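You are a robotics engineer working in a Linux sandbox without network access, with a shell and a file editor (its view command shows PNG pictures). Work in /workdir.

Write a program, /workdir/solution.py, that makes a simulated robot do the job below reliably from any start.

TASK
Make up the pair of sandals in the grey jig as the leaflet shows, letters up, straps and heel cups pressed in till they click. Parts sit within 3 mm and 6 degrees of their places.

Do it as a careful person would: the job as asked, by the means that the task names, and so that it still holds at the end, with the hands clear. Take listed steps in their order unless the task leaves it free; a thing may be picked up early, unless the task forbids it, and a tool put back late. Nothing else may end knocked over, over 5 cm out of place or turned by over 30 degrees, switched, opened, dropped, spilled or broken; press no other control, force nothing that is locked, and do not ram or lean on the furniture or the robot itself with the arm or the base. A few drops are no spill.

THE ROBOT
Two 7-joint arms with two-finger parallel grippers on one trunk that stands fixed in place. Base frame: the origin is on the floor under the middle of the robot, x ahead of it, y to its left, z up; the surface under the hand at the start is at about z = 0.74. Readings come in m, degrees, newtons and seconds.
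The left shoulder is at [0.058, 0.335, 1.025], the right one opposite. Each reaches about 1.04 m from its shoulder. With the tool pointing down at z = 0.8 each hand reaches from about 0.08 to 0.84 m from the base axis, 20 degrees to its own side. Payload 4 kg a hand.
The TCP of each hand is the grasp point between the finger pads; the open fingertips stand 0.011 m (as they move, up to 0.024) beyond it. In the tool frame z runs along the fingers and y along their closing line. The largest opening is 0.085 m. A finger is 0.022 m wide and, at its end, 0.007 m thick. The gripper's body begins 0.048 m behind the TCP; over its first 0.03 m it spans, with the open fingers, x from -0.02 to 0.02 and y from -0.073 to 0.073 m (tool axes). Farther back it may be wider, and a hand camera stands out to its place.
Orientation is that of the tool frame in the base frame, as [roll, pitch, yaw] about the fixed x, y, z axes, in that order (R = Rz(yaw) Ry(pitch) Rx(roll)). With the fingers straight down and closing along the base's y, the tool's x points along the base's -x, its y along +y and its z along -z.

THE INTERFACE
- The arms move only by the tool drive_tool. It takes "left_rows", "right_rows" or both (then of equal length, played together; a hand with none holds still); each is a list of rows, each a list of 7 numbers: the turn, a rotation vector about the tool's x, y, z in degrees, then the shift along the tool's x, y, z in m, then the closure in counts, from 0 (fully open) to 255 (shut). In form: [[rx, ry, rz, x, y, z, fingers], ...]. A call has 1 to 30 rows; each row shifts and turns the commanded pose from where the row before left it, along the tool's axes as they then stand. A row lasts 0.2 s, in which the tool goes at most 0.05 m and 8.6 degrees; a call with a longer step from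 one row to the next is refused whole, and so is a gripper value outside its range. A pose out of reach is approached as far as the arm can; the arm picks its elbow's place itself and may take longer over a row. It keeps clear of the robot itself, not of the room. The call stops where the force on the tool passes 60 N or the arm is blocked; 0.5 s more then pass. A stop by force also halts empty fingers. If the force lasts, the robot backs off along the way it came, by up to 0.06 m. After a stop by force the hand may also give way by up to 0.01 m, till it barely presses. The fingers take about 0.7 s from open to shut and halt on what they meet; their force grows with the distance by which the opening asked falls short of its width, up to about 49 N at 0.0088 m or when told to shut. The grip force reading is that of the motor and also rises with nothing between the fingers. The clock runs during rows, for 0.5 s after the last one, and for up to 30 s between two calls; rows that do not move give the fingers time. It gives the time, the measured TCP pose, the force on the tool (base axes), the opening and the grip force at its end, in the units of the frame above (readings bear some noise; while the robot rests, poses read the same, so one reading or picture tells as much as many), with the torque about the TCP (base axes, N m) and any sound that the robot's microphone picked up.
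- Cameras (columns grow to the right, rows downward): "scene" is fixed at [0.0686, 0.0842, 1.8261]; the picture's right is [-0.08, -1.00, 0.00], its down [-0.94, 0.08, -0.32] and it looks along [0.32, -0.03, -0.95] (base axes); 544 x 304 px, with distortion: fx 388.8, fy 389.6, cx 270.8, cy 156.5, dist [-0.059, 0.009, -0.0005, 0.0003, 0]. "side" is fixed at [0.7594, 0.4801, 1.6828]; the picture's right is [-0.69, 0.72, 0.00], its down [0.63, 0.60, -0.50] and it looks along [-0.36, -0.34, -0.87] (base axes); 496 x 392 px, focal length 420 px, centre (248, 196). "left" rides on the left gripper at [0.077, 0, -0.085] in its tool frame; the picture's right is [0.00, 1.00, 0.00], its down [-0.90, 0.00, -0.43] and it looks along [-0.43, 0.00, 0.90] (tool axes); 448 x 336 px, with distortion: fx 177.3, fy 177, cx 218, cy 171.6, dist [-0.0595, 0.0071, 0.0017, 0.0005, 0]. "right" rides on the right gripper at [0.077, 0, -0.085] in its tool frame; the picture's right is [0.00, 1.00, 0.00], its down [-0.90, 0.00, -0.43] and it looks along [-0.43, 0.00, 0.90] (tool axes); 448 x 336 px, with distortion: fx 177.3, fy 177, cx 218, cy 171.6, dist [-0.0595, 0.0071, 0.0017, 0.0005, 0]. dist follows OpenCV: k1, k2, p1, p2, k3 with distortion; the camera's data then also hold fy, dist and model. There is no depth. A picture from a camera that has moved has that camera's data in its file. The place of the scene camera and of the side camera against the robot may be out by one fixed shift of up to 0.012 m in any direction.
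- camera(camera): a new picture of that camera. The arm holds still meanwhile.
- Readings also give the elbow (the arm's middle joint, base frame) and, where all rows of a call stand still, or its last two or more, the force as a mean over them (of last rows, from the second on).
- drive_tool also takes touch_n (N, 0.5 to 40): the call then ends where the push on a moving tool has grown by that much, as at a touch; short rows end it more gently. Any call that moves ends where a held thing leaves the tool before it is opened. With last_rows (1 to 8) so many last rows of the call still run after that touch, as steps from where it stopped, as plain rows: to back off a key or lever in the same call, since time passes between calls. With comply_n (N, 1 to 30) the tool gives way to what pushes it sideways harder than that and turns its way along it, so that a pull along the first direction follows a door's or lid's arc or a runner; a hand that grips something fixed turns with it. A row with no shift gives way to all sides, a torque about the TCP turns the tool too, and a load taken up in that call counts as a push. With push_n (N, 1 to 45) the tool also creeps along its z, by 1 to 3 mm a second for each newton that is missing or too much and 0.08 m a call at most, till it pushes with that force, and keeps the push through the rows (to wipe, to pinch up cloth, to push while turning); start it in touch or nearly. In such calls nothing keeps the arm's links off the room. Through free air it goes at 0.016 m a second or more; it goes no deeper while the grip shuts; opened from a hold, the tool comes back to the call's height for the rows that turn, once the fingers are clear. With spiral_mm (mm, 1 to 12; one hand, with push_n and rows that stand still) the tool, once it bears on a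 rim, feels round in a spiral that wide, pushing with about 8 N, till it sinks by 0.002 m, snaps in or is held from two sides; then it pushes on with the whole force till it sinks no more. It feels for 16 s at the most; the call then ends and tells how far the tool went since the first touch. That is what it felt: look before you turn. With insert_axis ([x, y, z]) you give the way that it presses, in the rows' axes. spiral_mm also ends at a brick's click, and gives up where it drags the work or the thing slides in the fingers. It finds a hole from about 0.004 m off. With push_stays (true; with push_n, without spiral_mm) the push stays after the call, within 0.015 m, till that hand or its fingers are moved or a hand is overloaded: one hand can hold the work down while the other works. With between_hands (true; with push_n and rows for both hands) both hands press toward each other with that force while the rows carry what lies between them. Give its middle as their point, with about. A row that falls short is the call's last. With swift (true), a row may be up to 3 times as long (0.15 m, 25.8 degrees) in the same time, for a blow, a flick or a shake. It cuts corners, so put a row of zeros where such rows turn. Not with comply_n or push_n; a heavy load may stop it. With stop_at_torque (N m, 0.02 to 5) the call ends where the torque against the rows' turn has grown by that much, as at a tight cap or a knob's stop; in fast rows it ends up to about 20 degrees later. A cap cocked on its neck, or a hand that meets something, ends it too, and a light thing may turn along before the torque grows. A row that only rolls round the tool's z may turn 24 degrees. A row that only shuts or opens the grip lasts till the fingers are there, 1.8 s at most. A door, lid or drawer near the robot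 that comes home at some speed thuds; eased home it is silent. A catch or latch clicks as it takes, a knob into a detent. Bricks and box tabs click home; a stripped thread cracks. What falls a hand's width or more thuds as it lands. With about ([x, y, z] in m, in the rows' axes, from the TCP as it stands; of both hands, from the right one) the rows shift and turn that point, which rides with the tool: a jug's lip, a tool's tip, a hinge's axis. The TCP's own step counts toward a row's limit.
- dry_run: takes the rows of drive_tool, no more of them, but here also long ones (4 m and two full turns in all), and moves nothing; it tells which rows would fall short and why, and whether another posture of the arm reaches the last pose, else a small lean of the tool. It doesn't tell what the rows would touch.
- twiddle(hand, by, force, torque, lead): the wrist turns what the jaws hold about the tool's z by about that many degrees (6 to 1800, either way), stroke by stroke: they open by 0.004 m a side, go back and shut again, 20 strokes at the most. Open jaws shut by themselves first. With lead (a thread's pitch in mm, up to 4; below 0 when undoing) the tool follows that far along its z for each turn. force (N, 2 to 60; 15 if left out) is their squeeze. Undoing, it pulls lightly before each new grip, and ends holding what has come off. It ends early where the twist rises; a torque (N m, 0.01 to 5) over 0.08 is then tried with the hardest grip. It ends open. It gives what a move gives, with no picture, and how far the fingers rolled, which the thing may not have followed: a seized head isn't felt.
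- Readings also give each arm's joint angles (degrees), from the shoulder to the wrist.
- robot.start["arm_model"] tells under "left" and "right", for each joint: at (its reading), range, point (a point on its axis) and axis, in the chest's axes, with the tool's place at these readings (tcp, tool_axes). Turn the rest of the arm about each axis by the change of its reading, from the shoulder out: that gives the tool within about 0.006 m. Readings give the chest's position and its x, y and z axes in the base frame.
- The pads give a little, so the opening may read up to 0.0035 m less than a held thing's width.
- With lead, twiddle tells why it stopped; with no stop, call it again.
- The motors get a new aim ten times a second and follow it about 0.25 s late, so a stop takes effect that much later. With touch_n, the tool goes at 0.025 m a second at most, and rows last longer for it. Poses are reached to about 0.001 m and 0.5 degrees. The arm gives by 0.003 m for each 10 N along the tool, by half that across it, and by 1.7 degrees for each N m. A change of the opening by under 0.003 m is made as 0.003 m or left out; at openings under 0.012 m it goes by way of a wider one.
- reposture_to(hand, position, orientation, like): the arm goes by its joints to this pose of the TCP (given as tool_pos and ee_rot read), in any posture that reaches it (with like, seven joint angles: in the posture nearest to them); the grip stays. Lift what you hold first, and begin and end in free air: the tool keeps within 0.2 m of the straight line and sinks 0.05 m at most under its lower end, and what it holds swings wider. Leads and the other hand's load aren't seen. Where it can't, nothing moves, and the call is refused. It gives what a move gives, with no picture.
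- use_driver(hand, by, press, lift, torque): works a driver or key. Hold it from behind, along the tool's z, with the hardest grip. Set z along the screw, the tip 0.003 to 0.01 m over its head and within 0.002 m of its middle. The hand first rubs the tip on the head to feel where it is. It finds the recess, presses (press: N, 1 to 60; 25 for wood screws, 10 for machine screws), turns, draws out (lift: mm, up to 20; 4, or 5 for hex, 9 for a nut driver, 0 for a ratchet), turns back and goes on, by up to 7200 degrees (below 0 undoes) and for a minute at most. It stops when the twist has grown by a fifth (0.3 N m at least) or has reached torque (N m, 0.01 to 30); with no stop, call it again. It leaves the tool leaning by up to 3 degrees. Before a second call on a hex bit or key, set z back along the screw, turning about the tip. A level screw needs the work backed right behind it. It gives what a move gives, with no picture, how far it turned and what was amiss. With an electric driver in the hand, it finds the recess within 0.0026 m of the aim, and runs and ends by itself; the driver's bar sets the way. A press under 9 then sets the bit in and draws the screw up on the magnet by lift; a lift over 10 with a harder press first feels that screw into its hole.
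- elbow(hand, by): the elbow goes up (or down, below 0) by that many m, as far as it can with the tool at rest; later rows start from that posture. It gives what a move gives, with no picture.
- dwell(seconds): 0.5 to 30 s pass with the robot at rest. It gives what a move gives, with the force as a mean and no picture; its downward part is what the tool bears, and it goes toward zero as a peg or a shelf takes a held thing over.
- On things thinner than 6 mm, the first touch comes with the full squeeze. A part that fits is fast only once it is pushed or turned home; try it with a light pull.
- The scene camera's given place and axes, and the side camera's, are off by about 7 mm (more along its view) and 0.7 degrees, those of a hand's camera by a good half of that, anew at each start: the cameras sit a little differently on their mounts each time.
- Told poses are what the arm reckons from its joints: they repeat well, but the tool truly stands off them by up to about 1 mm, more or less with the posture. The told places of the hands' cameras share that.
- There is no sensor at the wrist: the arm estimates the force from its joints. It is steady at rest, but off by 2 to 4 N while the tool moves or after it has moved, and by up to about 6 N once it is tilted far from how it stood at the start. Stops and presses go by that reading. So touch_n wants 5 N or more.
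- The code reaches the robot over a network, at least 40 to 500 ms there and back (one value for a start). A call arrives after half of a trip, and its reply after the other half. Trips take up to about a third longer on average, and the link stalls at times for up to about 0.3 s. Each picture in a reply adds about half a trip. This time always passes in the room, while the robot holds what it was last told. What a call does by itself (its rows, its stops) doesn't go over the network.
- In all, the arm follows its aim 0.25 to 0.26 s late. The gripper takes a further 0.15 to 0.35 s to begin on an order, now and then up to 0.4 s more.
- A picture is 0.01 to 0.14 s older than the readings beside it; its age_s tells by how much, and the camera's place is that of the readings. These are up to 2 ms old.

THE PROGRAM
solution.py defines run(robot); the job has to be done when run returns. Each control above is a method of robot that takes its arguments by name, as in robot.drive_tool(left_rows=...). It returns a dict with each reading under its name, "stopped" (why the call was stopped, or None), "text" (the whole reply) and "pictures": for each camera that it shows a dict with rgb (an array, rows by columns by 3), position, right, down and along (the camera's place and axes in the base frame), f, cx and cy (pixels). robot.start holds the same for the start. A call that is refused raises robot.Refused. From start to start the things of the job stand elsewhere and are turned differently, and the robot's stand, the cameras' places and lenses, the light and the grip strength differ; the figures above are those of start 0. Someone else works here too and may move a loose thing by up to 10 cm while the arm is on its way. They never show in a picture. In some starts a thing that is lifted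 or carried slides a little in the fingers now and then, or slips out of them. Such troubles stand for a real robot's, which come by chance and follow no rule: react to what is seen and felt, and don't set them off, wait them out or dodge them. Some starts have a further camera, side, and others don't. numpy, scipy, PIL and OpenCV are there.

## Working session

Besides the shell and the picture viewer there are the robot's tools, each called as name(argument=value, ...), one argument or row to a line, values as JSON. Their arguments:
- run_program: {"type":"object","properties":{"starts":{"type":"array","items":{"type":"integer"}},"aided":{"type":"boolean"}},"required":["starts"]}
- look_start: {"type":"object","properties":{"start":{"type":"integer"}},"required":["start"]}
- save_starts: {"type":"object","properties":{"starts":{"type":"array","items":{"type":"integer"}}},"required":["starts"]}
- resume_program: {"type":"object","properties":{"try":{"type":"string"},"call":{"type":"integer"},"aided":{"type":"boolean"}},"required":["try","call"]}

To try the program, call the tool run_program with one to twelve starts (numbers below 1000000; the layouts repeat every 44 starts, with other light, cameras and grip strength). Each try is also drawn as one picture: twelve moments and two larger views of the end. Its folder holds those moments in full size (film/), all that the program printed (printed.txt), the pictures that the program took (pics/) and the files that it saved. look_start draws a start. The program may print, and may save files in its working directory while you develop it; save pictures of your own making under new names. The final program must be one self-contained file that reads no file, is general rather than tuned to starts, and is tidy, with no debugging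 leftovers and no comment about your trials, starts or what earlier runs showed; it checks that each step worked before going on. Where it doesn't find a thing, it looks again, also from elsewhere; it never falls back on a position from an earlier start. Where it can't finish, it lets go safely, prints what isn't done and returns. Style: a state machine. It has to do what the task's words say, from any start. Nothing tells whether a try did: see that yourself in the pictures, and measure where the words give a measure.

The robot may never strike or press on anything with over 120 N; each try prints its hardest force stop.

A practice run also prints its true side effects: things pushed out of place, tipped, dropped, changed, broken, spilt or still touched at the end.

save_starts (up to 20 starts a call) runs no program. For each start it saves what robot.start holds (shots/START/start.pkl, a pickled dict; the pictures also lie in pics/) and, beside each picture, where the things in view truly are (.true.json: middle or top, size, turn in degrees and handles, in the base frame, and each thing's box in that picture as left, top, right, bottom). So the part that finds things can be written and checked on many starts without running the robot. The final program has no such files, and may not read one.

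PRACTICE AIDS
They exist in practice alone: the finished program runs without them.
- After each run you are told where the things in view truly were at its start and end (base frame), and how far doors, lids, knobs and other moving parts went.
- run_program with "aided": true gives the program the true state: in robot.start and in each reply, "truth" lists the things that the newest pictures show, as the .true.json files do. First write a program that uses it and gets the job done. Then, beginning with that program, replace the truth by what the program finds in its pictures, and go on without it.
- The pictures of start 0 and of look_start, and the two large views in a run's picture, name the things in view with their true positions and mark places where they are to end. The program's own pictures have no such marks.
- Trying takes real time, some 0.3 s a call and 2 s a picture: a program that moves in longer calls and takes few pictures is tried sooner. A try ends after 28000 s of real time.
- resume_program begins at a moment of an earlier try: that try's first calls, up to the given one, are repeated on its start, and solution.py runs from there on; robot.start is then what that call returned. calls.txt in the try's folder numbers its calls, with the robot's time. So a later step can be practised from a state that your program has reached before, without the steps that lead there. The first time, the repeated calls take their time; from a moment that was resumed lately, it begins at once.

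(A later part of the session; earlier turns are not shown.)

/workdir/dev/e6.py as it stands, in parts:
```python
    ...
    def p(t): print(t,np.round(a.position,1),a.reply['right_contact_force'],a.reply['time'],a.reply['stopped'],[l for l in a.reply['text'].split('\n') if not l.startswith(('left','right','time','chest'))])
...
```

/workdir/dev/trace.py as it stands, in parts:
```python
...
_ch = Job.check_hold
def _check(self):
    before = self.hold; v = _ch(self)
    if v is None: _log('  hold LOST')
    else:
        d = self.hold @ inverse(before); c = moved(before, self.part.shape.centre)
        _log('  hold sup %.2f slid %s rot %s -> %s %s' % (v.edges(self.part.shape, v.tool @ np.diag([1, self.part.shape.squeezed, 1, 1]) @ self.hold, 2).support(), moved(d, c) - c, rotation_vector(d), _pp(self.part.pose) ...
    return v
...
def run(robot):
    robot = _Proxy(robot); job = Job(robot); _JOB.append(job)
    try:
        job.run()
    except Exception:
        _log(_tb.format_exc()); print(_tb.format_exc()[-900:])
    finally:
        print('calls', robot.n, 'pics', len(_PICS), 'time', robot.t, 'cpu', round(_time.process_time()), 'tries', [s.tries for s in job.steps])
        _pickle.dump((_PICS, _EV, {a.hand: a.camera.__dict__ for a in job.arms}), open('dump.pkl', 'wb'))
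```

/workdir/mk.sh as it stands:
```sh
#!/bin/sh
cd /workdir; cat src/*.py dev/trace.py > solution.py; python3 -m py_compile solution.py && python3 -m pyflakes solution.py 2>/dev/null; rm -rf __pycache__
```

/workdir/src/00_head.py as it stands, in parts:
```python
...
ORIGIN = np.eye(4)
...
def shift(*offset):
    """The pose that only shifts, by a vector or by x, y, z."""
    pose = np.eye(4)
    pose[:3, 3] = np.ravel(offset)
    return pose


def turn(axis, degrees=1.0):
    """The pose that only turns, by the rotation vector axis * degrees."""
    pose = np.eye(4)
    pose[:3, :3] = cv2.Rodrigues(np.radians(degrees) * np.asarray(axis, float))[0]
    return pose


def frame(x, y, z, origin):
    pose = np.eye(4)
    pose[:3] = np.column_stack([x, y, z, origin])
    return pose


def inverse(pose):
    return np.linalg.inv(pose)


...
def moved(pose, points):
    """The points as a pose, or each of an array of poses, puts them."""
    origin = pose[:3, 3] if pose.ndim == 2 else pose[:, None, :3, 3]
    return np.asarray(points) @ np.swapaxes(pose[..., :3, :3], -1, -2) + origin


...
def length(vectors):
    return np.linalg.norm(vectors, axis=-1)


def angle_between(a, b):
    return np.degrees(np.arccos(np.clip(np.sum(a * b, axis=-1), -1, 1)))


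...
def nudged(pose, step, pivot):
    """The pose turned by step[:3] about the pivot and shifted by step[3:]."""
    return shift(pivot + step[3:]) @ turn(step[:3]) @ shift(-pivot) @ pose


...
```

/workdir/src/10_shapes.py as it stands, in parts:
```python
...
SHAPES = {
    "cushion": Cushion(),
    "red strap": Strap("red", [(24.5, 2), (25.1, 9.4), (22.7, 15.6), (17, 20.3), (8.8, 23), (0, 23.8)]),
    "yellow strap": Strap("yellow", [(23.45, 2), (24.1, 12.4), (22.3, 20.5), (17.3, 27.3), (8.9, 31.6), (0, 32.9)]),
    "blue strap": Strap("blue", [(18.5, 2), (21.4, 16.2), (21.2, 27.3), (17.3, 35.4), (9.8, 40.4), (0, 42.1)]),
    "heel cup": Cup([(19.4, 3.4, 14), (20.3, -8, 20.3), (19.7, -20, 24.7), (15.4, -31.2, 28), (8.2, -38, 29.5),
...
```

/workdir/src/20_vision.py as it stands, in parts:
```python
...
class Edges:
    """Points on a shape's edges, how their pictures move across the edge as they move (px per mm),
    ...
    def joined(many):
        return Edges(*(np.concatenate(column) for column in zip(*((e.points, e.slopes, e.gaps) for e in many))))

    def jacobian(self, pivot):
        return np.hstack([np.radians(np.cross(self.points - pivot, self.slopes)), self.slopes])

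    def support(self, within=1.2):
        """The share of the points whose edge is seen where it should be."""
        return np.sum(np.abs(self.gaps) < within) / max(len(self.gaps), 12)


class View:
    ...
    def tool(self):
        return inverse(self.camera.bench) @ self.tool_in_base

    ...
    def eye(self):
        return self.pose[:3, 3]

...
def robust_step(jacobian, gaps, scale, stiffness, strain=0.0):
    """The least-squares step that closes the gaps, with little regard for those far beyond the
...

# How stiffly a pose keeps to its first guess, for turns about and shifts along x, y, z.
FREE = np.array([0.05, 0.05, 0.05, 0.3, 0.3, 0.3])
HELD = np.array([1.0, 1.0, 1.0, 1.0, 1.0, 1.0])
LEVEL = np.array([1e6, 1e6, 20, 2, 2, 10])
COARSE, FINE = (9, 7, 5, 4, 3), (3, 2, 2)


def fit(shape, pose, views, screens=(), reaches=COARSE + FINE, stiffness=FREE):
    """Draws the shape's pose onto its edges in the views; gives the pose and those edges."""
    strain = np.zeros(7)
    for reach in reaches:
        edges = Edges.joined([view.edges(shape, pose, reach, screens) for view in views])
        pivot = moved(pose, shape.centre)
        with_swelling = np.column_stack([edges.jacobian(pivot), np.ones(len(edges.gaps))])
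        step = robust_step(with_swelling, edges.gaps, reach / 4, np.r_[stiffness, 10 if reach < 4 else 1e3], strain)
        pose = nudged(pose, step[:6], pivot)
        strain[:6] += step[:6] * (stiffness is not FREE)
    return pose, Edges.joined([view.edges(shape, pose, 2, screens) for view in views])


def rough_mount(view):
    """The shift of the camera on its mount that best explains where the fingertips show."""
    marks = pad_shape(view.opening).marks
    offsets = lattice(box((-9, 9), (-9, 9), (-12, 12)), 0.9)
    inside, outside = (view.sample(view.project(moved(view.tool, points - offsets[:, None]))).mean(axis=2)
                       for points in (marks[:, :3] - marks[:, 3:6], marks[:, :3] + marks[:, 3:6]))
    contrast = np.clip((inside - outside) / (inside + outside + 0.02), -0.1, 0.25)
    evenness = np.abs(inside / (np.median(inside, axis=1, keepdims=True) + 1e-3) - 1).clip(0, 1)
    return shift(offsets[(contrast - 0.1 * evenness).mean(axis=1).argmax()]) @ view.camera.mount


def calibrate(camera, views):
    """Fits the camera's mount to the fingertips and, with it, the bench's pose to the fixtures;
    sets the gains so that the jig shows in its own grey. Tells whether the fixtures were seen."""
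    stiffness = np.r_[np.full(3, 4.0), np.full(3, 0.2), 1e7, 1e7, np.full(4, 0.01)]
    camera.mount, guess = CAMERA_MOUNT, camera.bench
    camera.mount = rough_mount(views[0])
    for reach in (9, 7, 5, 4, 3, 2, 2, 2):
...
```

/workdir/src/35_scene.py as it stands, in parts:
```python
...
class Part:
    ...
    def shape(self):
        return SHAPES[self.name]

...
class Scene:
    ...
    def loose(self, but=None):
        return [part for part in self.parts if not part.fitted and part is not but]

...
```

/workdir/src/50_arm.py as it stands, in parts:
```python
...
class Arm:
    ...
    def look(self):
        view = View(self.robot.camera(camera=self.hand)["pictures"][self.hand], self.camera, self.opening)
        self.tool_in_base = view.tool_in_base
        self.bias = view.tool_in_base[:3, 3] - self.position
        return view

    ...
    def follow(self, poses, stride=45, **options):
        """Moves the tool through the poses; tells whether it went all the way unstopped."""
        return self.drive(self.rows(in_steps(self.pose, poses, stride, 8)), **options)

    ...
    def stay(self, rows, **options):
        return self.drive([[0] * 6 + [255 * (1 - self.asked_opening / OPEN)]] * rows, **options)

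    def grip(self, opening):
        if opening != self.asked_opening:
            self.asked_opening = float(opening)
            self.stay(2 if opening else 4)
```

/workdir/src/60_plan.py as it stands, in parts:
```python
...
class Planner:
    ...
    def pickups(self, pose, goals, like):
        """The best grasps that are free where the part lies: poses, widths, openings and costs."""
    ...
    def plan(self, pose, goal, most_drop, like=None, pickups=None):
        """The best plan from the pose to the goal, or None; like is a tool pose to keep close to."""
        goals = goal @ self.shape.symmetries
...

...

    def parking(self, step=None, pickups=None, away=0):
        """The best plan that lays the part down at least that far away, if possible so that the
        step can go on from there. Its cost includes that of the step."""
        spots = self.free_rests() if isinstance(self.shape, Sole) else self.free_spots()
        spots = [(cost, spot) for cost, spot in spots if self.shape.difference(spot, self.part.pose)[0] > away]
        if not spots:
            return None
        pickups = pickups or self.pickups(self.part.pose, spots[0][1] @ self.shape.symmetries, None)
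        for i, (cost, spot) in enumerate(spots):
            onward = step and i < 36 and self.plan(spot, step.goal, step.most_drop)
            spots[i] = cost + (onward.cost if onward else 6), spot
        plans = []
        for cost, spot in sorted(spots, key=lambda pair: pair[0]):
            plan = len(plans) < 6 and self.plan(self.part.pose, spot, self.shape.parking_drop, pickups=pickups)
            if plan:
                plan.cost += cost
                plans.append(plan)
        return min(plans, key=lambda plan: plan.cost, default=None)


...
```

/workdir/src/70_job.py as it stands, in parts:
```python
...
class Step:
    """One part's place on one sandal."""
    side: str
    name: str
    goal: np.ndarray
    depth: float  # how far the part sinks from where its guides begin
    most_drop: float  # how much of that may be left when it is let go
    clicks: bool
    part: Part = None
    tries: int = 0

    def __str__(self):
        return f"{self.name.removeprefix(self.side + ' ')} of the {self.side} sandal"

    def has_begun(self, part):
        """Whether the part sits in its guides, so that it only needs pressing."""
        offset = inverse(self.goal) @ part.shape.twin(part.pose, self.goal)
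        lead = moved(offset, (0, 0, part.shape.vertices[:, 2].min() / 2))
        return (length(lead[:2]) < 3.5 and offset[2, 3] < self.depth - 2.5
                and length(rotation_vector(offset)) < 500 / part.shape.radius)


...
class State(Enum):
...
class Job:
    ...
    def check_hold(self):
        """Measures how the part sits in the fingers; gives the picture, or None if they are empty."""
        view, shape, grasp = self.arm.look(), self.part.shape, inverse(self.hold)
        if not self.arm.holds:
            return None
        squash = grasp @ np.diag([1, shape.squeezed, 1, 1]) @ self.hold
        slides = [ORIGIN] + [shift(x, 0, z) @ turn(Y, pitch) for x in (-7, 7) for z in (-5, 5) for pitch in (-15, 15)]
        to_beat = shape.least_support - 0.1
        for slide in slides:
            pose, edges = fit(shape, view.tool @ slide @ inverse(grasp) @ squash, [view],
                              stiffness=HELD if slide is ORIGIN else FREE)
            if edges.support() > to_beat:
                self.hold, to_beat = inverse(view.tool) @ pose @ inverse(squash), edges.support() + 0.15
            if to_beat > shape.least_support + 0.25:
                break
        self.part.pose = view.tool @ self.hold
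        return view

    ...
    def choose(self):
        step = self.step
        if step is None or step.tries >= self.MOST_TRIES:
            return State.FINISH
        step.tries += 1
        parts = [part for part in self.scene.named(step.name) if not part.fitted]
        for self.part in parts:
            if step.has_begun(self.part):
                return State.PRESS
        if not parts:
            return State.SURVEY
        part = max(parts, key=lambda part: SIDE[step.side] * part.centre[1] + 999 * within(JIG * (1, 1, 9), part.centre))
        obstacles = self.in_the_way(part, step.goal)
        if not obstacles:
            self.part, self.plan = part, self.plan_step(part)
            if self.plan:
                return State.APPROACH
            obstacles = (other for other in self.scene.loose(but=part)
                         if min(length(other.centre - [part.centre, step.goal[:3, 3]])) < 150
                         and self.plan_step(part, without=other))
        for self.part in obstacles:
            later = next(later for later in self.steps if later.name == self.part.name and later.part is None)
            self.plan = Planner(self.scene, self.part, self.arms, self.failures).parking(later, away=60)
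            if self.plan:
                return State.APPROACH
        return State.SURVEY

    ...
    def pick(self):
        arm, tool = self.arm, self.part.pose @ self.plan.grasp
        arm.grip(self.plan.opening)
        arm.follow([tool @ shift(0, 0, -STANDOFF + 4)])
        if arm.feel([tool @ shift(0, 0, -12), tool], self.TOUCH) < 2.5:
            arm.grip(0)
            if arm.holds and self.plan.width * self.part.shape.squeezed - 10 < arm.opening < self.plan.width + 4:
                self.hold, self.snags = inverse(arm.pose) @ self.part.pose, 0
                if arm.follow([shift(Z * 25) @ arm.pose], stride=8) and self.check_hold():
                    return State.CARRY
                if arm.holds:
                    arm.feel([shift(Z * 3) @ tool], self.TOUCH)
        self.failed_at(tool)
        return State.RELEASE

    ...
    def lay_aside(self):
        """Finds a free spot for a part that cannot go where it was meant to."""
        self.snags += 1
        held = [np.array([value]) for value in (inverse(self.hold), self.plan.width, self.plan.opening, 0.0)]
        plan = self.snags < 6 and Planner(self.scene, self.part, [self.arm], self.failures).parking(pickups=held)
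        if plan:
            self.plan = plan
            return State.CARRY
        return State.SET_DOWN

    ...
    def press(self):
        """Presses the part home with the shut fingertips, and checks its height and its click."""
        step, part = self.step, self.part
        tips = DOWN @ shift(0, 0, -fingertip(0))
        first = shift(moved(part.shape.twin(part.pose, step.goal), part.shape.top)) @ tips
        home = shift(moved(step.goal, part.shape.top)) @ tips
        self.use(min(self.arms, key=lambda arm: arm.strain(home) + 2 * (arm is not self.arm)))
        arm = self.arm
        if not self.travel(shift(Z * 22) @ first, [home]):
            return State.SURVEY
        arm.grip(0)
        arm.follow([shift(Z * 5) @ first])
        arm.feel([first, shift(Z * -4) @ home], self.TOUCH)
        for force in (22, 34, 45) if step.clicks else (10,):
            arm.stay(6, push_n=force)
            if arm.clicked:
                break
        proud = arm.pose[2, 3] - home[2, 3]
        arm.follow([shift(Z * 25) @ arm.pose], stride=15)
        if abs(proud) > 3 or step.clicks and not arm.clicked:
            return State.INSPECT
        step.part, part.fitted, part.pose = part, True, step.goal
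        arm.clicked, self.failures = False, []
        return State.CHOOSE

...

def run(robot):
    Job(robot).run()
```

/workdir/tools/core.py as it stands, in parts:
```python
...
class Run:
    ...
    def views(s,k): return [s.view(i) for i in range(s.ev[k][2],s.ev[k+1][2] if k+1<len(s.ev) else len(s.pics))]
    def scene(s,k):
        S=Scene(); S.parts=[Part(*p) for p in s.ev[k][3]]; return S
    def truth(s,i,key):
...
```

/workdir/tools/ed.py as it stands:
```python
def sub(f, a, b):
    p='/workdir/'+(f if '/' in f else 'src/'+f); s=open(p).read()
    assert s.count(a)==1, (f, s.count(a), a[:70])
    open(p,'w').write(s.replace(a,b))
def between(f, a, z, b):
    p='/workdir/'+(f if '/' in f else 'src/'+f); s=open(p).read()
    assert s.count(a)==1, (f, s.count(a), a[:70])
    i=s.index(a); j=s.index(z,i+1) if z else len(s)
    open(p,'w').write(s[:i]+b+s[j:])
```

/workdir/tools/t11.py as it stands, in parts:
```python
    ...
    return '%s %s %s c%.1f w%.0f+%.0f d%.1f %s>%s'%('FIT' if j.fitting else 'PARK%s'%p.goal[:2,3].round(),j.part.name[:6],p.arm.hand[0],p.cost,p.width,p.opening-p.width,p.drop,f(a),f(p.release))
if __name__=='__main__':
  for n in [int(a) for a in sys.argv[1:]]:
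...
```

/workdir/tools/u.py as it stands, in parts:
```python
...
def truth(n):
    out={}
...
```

View /workdir/v/a.png

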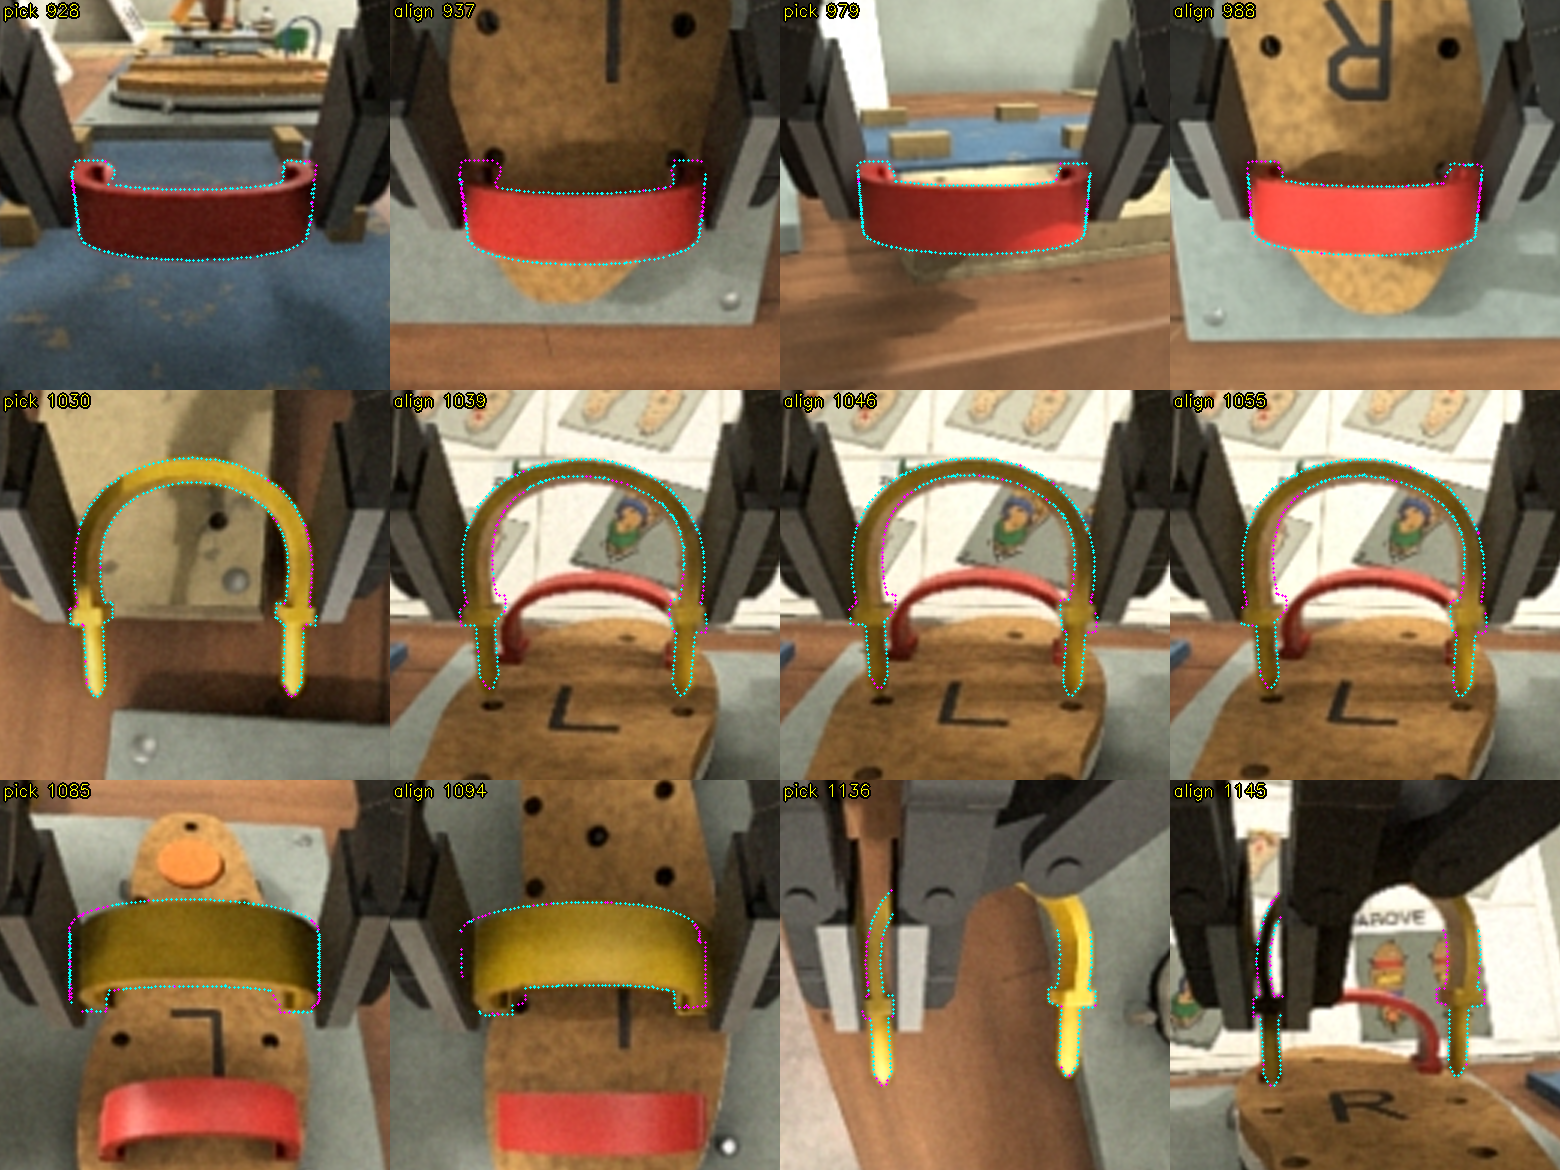

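```bash
cd /workdir/tools; python3 - <<'EOF'
from ed import *
f='20_vision.py'
between(f,'''# How stiffly a pose''','''def rough_mount''','''# How stiffly a pose keeps to its first guess, for turns about and shifts along x, y, z.
FREE = np.zeros(6)
LEVEL = np.array([1e6, 1e6, 20, 2, 2, 10])
HELD = np.array([8, 8, 8, 25, 10, 25])
SLIDING = np.array([2, 0.3, 2, 1, 5, 1])
DAMPING = np.array([0.05, 0.05, 0.05, 0.3, 0.3, 0.3])
COARSE, FINE = (9, 7, 5, 4, 3), (3, 2, 2)


def fit(shape, pose, views, screens=(), reaches=COARSE + FINE, stiffness=FREE, axes=ORIGIN):
    """Draws the shape's pose onto its edges in the views; gives the pose and those edges."""
    axes, offset, springs = np.kron(np.eye(2), axes[:3, :3]), np.zeros(6), stiffness + DAMPING
    for reach in reaches:
        edges = Edges.joined([view.edges(shape, pose, reach, screens) for view in views])
        pivot = moved(pose, shape.centre)
        with_swelling = np.column_stack([edges.jacobian(pivot) @ axes, np.ones(len(edges.gaps))])
        step = robust_step(with_swelling, edges.gaps, reach / 4, np.r_[springs, 10 if reach < 4 else 1e3],
                           np.r_[offset * stiffness / springs, 0])[:6]
        pose, offset = nudged(pose, axes @ step, pivot), offset + step
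    return pose, Edges.joined([view.edges(shape, pose, 2, screens) for view in views])


def fit_hold(shape, hold, view):
    """A held shape's pose in the tool's frame. It counts as having slid only if that fits clearly better."""
    squash = inverse(hold) @ np.diag([1, shape.squeezed, 1, 1]) @ hold
    slides = [ORIGIN] + [shift(x, 0, z) @ turn(Y, pitch) for x in (-7, 7) for z in (-5, 5) for pitch in (-15, 15)]
    pose, edges = fit(shape, view.tool @ hold @ squash, [view], (), FINE, HELD, view.tool)
    to_beat = max(edges.support() + 0.15, shape.least_support)
    for slide in slides:
        if to_beat < (1 if slide is ORIGIN else shape.least_support + 0.25):
            other, edges = fit(shape, view.tool @ slide @ hold @ squash, [view], (), COARSE + FINE, SLIDING, view.tool)
            if edges.support() > to_beat:
                pose, to_beat = other, edges.support() + 0.05
    return inverse(view.tool) @ pose @ inverse(squash)


''')
f='70_job.py'
between(f,'''        view, shape, grasp = self.arm.look()''','''        self.part.pose = view.tool @ self.hold''','''        if not self.arm.holds:
            return None
        view = self.arm.look()
        self.hold = fit_hold(self.part.shape, self.hold, view)
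''')
sub(f,'''self.hold, self.snags = inverse(arm.pose) @ self.part.pose, 0
''','''self.hold, self.snags = inverse(arm.pose) @ self.part.pose, 0
                self.hold[1, 3] = inverse(self.plan.grasp)[1, 3]  # the jaws have centred it
''')
sub('dev/trace.py','''    before = self.hold; v = _ch(self)
''','''    before = self.hold; v = _ch(self)
    if v is not None: _EV.append(('hold', self.robot.n, len(_PICS) - 1, [(self.part.name, before, False)], self.hold))
''')
EOF
cat > h1.py <<'EOF'
from core import *
def episodes(r):
    old=not any(e[0]=='hold' for e in r.ev); ep=None
    for k,e in enumerate(r.ev):
        if e[0]=='pick':
            if ep and ep[3]: yield ep
            ep=[e[1],None,None,[]]
            if old and r.views(k):
                v=r.views(k)[0]; t=shift(0,0,-24.8)@v.tool; p=min(r.scene(k).loose(),key=lambda p:length(p.centre-moved(t,(0,0,15)))-(20 if 'sole' in p.name else 0)); ep[1:3]=p.name,inverse(t)@p.pose
        if old and e[0] in('pick','align'): ep[3]+=range(e[2],r.ev[k+1][2])
        if e[0]=='hold':
            if not ep[3]: ep[1:3]=e[3][0][:2]
            ep[3].append(e[2])
    if ep and ep[3]: yield ep
if __name__=='__main__':
  for tag in sys.argv[1:]:
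    r=Run(tag)
    for call,name,h,idx in episodes(r):
        s=SHAPES[name]; out=[]
        for i in idx[:3]:
            v=r.view(i); h=fit_hold(s,h,v); c=moved(v.tool@h,s.centre); T=min(r.truth(i,name.split()[-1]),key=lambda t:length(t[0]-c))
            ti=min((angle_between((v.tool@h)[:3,2]*k,Z)-T[2] for k in((1,-1) if name=='cushion' else(1,))),key=abs)
            out.append('%.2f %s %+.0f'%(v.edges(s,v.tool@np.diag([1,s.squeezed,1,1])@h,2).support(),np.round(c-T[0],1),ti))
        print(tag[-2:],call,name[:9],' | '.join(out))
EOF
OMP_NUM_THREADS=1 python3 h1.py 012_start40 012_start39 | sed 's/  */ /g'
```

```text
40 58 left outs 0.80 [ 0.2 -0. 0.2] +1 | 0.86 [-0.1 -0.6 0.1] -0 | 0.84 [ 0.3 -0.6 -0.4] -1
40 102 left outs 0.83 [-0.1 -0.1 -1.3] +0 | 0.88 [-0.4 -0.3 -1. ] -0
40 168 cushion 0.62 [0.5 0.7 0.7] +33 | 0.85 [-0.1 1.1 0.9] -34 | 0.81 [-0.4 1. 1.1] -28
40 207 right out 0.93 [0.9 0.2 0.7] +0 | 0.98 [1.4 0.3 0.8] -0 | 0.96 [1.7 0.5 0.8] +0
40 253 right out 0.81 [-0.4 0.2 0.6] +0 | 0.93 [0.4 0.8 1.4] +0 | 0.92 [0.6 0.3 0.1] +0
40 299 right out 0.91 [1.1 0.3 0.8] +0 | 0.97 [0.3 0.2 1.5] +0 | 0.95 [ 0.5 -0.1 0.7] -1
40 345 right out 0.84 [0.7 0.2 0.4] +0 | 0.97 [0.6 0.5 0.5] +1 | 0.97 [0.4 0.8 0.2] -0
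40 393 right out 0.82 [1.1 0.7 0.6] -0 | 0.88 [0.8 0. 0.5] +0 | 0.96 [0.5 0.4 0.4] -0
40 448 left mids 1.00 [-0.2 -0.5 -0.1] +0 | 1.00 [-0.3 -0.5 -0.2] +0
40 497 right mid 0.98 [1.1 0.7 0.3] +0 | 0.99 [0.6 0.4 0.7] +0
40 555 left foot 0.99 [-0. -0.6 -0.7] -0 | 0.99 [ 0.2 -0.3 0.3] +0 | 0.99 [ 0.6 -1.1 -0.3] +0
40 594 left foot 0.99 [-0.6 -0.5 -0.7] +0 | 0.98 [ 0.2 -0.6 -0.4] +0 | 0.98 [-0.3 -1. -0.7] -0
40 648 right foo 1.00 [ 0.2 0.2 -0. ] -1 | 0.99 [0.3 0.6 0.1] +0
40 697 cushion 0.86 [-0.4 -1.2 0.2] +2 | 0.68 [-0.7 -1.3 0.3] +0
40 822 cushion 0.58 [-0.4 0.1 0.1] +0 | 0.59 [-0.3 1.1 0.3] -0
40 889 red strap 0.70 [ 0.2 -1. 0.5] -0 | 0.79 [0.4 0. 0.2] +0 | 0.74 [-0.1 -0.9 -0.3] +0
40 928 red strap 0.88 [ 0. -0.5 -0. ] +0 | 0.71 [ 0.5 -0.4 -0.3] -1 | 0.67 [-0.1 -0.1 -0.2] -0
40 979 red strap 0.96 [-1.5 0.9 -0.2] -0 | 0.71 [0.4 0.3 1.4] -1 | 0.74 [0.3 0. 1.6] +0
40 1030 yellow st 0.80 [-0.4 -1.6 0.4] +0 | 0.64 [-0.7 -0.6 -0.7] -1 | 0.66 [-1.4 -0.6 -1.2] -0
40 1085 yellow st 0.56 [-0.5 0.2 -0.2] +1 | 0.56 [-0.3 -0.5 -0.5] -0 | 0.52 [-0.4 -0.7 0.1] -0
40 1136 yellow st 0.78 [-0.1 -0.8 0.4] -0 | 0.54 [-0.4 -0.1 -0.6] -0
40 1182 blue stra 0.73 [-0.8 -0.4 -0.7] +1 | 0.65 [-0.8 -0.4 -0.5] +0
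40 1231 blue stra 0.85 [0. 1. 0.9] -1 | 0.73 [ 1. -0.1 0.3] -1
40 1280 heel cup 0.61 [-0.2 -1.2 0.1] -1 | 0.59 [-0.5 -0.2 -0.4] -0
40 1329 heel cup 0.88 [ 0.5 -0.2 0.1] +0 | 0.62 [0.4 0.5 0.4] +1
39 58 left outs 0.93 [ 0.6 -1.1 0.2] +0 | 0.95 [ 0.2 -0.9 -0.3] -1 | 0.95 [ 0.7 -1.1 -0.3] +0
39 102 left outs 0.93 [ 1.1 -0.7 0.1] +1 | 0.97 [ 0.6 -0.8 -0.4] -0 | 0.96 [ 0.6 -1.3 -0.6] -0
39 148 left outs 0.92 [ 0.5 -1.8 0.1] +1 | 0.97 [ 0.1 -1.5 -0.1] -1 | 0.97 [ 1.1 -0.6 -0.4] +0
39 225 left outs 0.84 [-0.4 -0.4 -0.6] +0 | 0.97 [ 0.3 -0.5 -0.6] +0 | 0.99 [-0.4 -0.7 -0.3] -0
39 267 left outs 0.98 [-0.5 -0.5 -0.6] +1 | 0.99 [-0.4 -0.1 -1. ] +0
39 315 right out 0.83 [ 1.2 -1.7 1.1] +0 | 0.84 [ 1.8 -1.5 0.7] -0 | 0.82 [ 1.3 -1.6 1.3] +0
39 370 left mids 0.98 [ 0.1 -1.1 -0.6] +0 | 0.97 [ 0.1 -0.8 -0.5] +0
39 419 right mid 1.00 [ 1.3 -1.4 -0.2] +0 | 0.99 [ 1.2 -0.5 0.5] +0
39 468 left foot 0.98 [ 0.8 -1.4 -0.7] -1 | 0.96 [ 0.2 -1. -0.8] +0 | 0.99 [ 0.5 -1.4 -1.2] +0
39 527 right foo 0.99 [ 0.9 -0.7 0.6] -1 | 0.99 [ 1.6 -1. 0.6] +0
39 576 cushion 0.95 [-0.2 -1.3 -0.8] +3 | 0.92 [ 0.4 -1.4 -1.4] -0
39 625 cushion 0.56 [-0.1 -0.8 0.6] +4 | 0.66 [-0.3 -0.7 0.5] +4 | 0.89 [ 0.6 -0.4 0.1] +3
```

```bash
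cd /workdir/tools; python3 - <<'EOF'
from ed import *
f='70_job.py'
sub(f,'''    tries: int = 0
''','''    tries: int = 0
    presses: int = 0  # since its part was last picked up
''')
sub(f,'''            if step.has_begun(self.part):''','''            if step.has_begun(self.part) and step.presses < 2:''')
sub(f,'''self.hold, self.snags = inverse(arm.pose) @ self.part.pose, 0
''','''self.hold, self.snags, self.step.presses = inverse(arm.pose) @ self.part.pose, 0, 0
''')
sub(f,'''        arm.grip(0)
        arm.follow([shift(Z * 5) @ first])''','''        step.presses += 1
        arm.grip(0)
        arm.follow([shift(Z * 8) @ first])''')
sub(f,'''        for force in (22, 34, 45) if step.clicks else (10,):
            arm.stay(6, push_n=force)
            if arm.clicked:
                break
        proud = arm.pose[2, 3] - home[2, 3]
        arm.follow([shift(Z * 25) @ arm.pose], stride=15)
        if abs(proud) > 3 or step.clicks and not arm.clicked:
            return State.INSPECT
''','''        for force in (22, 34, 45) if step.clicks else (10, 22):
            arm.stay(6, push_n=force)
            seated = -2 < arm.pose[2, 3] - home[2, 3] < 3.2 and (arm.clicked or not step.clicks)
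            if seated:
                break
        arm.follow([shift(Z * 25) @ arm.pose], stride=15)
        if not seated:
            return State.INSPECT
''')
sub(f,'.parking(pickups=held)','.parking(held=held)')
f='60_plan.py'
sub(f,'def parking(self, step=None, pickups=None, away=0):','def parking(self, step=None, held=None, away=0):')
sub(f,'pickups = pickups or self.pickups(self.part.pose, spots[0][1]','most_drop = self.shape.parking_drop + (10 if held else 0)\n        pickups = held or self.pickups(self.part.pose, spots[0][1]')
sub(f,'spot, self.shape.parking_drop, pickups','spot, most_drop, pickups')
sub('dev/trace.py','''def run(robot):
''','''_print = print
def print(*a, **k):
    _print(*a, **{'file': _LOG, **k})
def run(robot):
''')
sub('dev/trace.py',"; print(_tb.format_exc()[-900:])","; _print(_tb.format_exc()[-600:])")
sub('dev/trace.py',"print('calls', robot.n, 'pics'","_print('LEFT:', job.step, 'pics'")
EOF
cd ..; ./mk.sh
```

```text
(no output)
```

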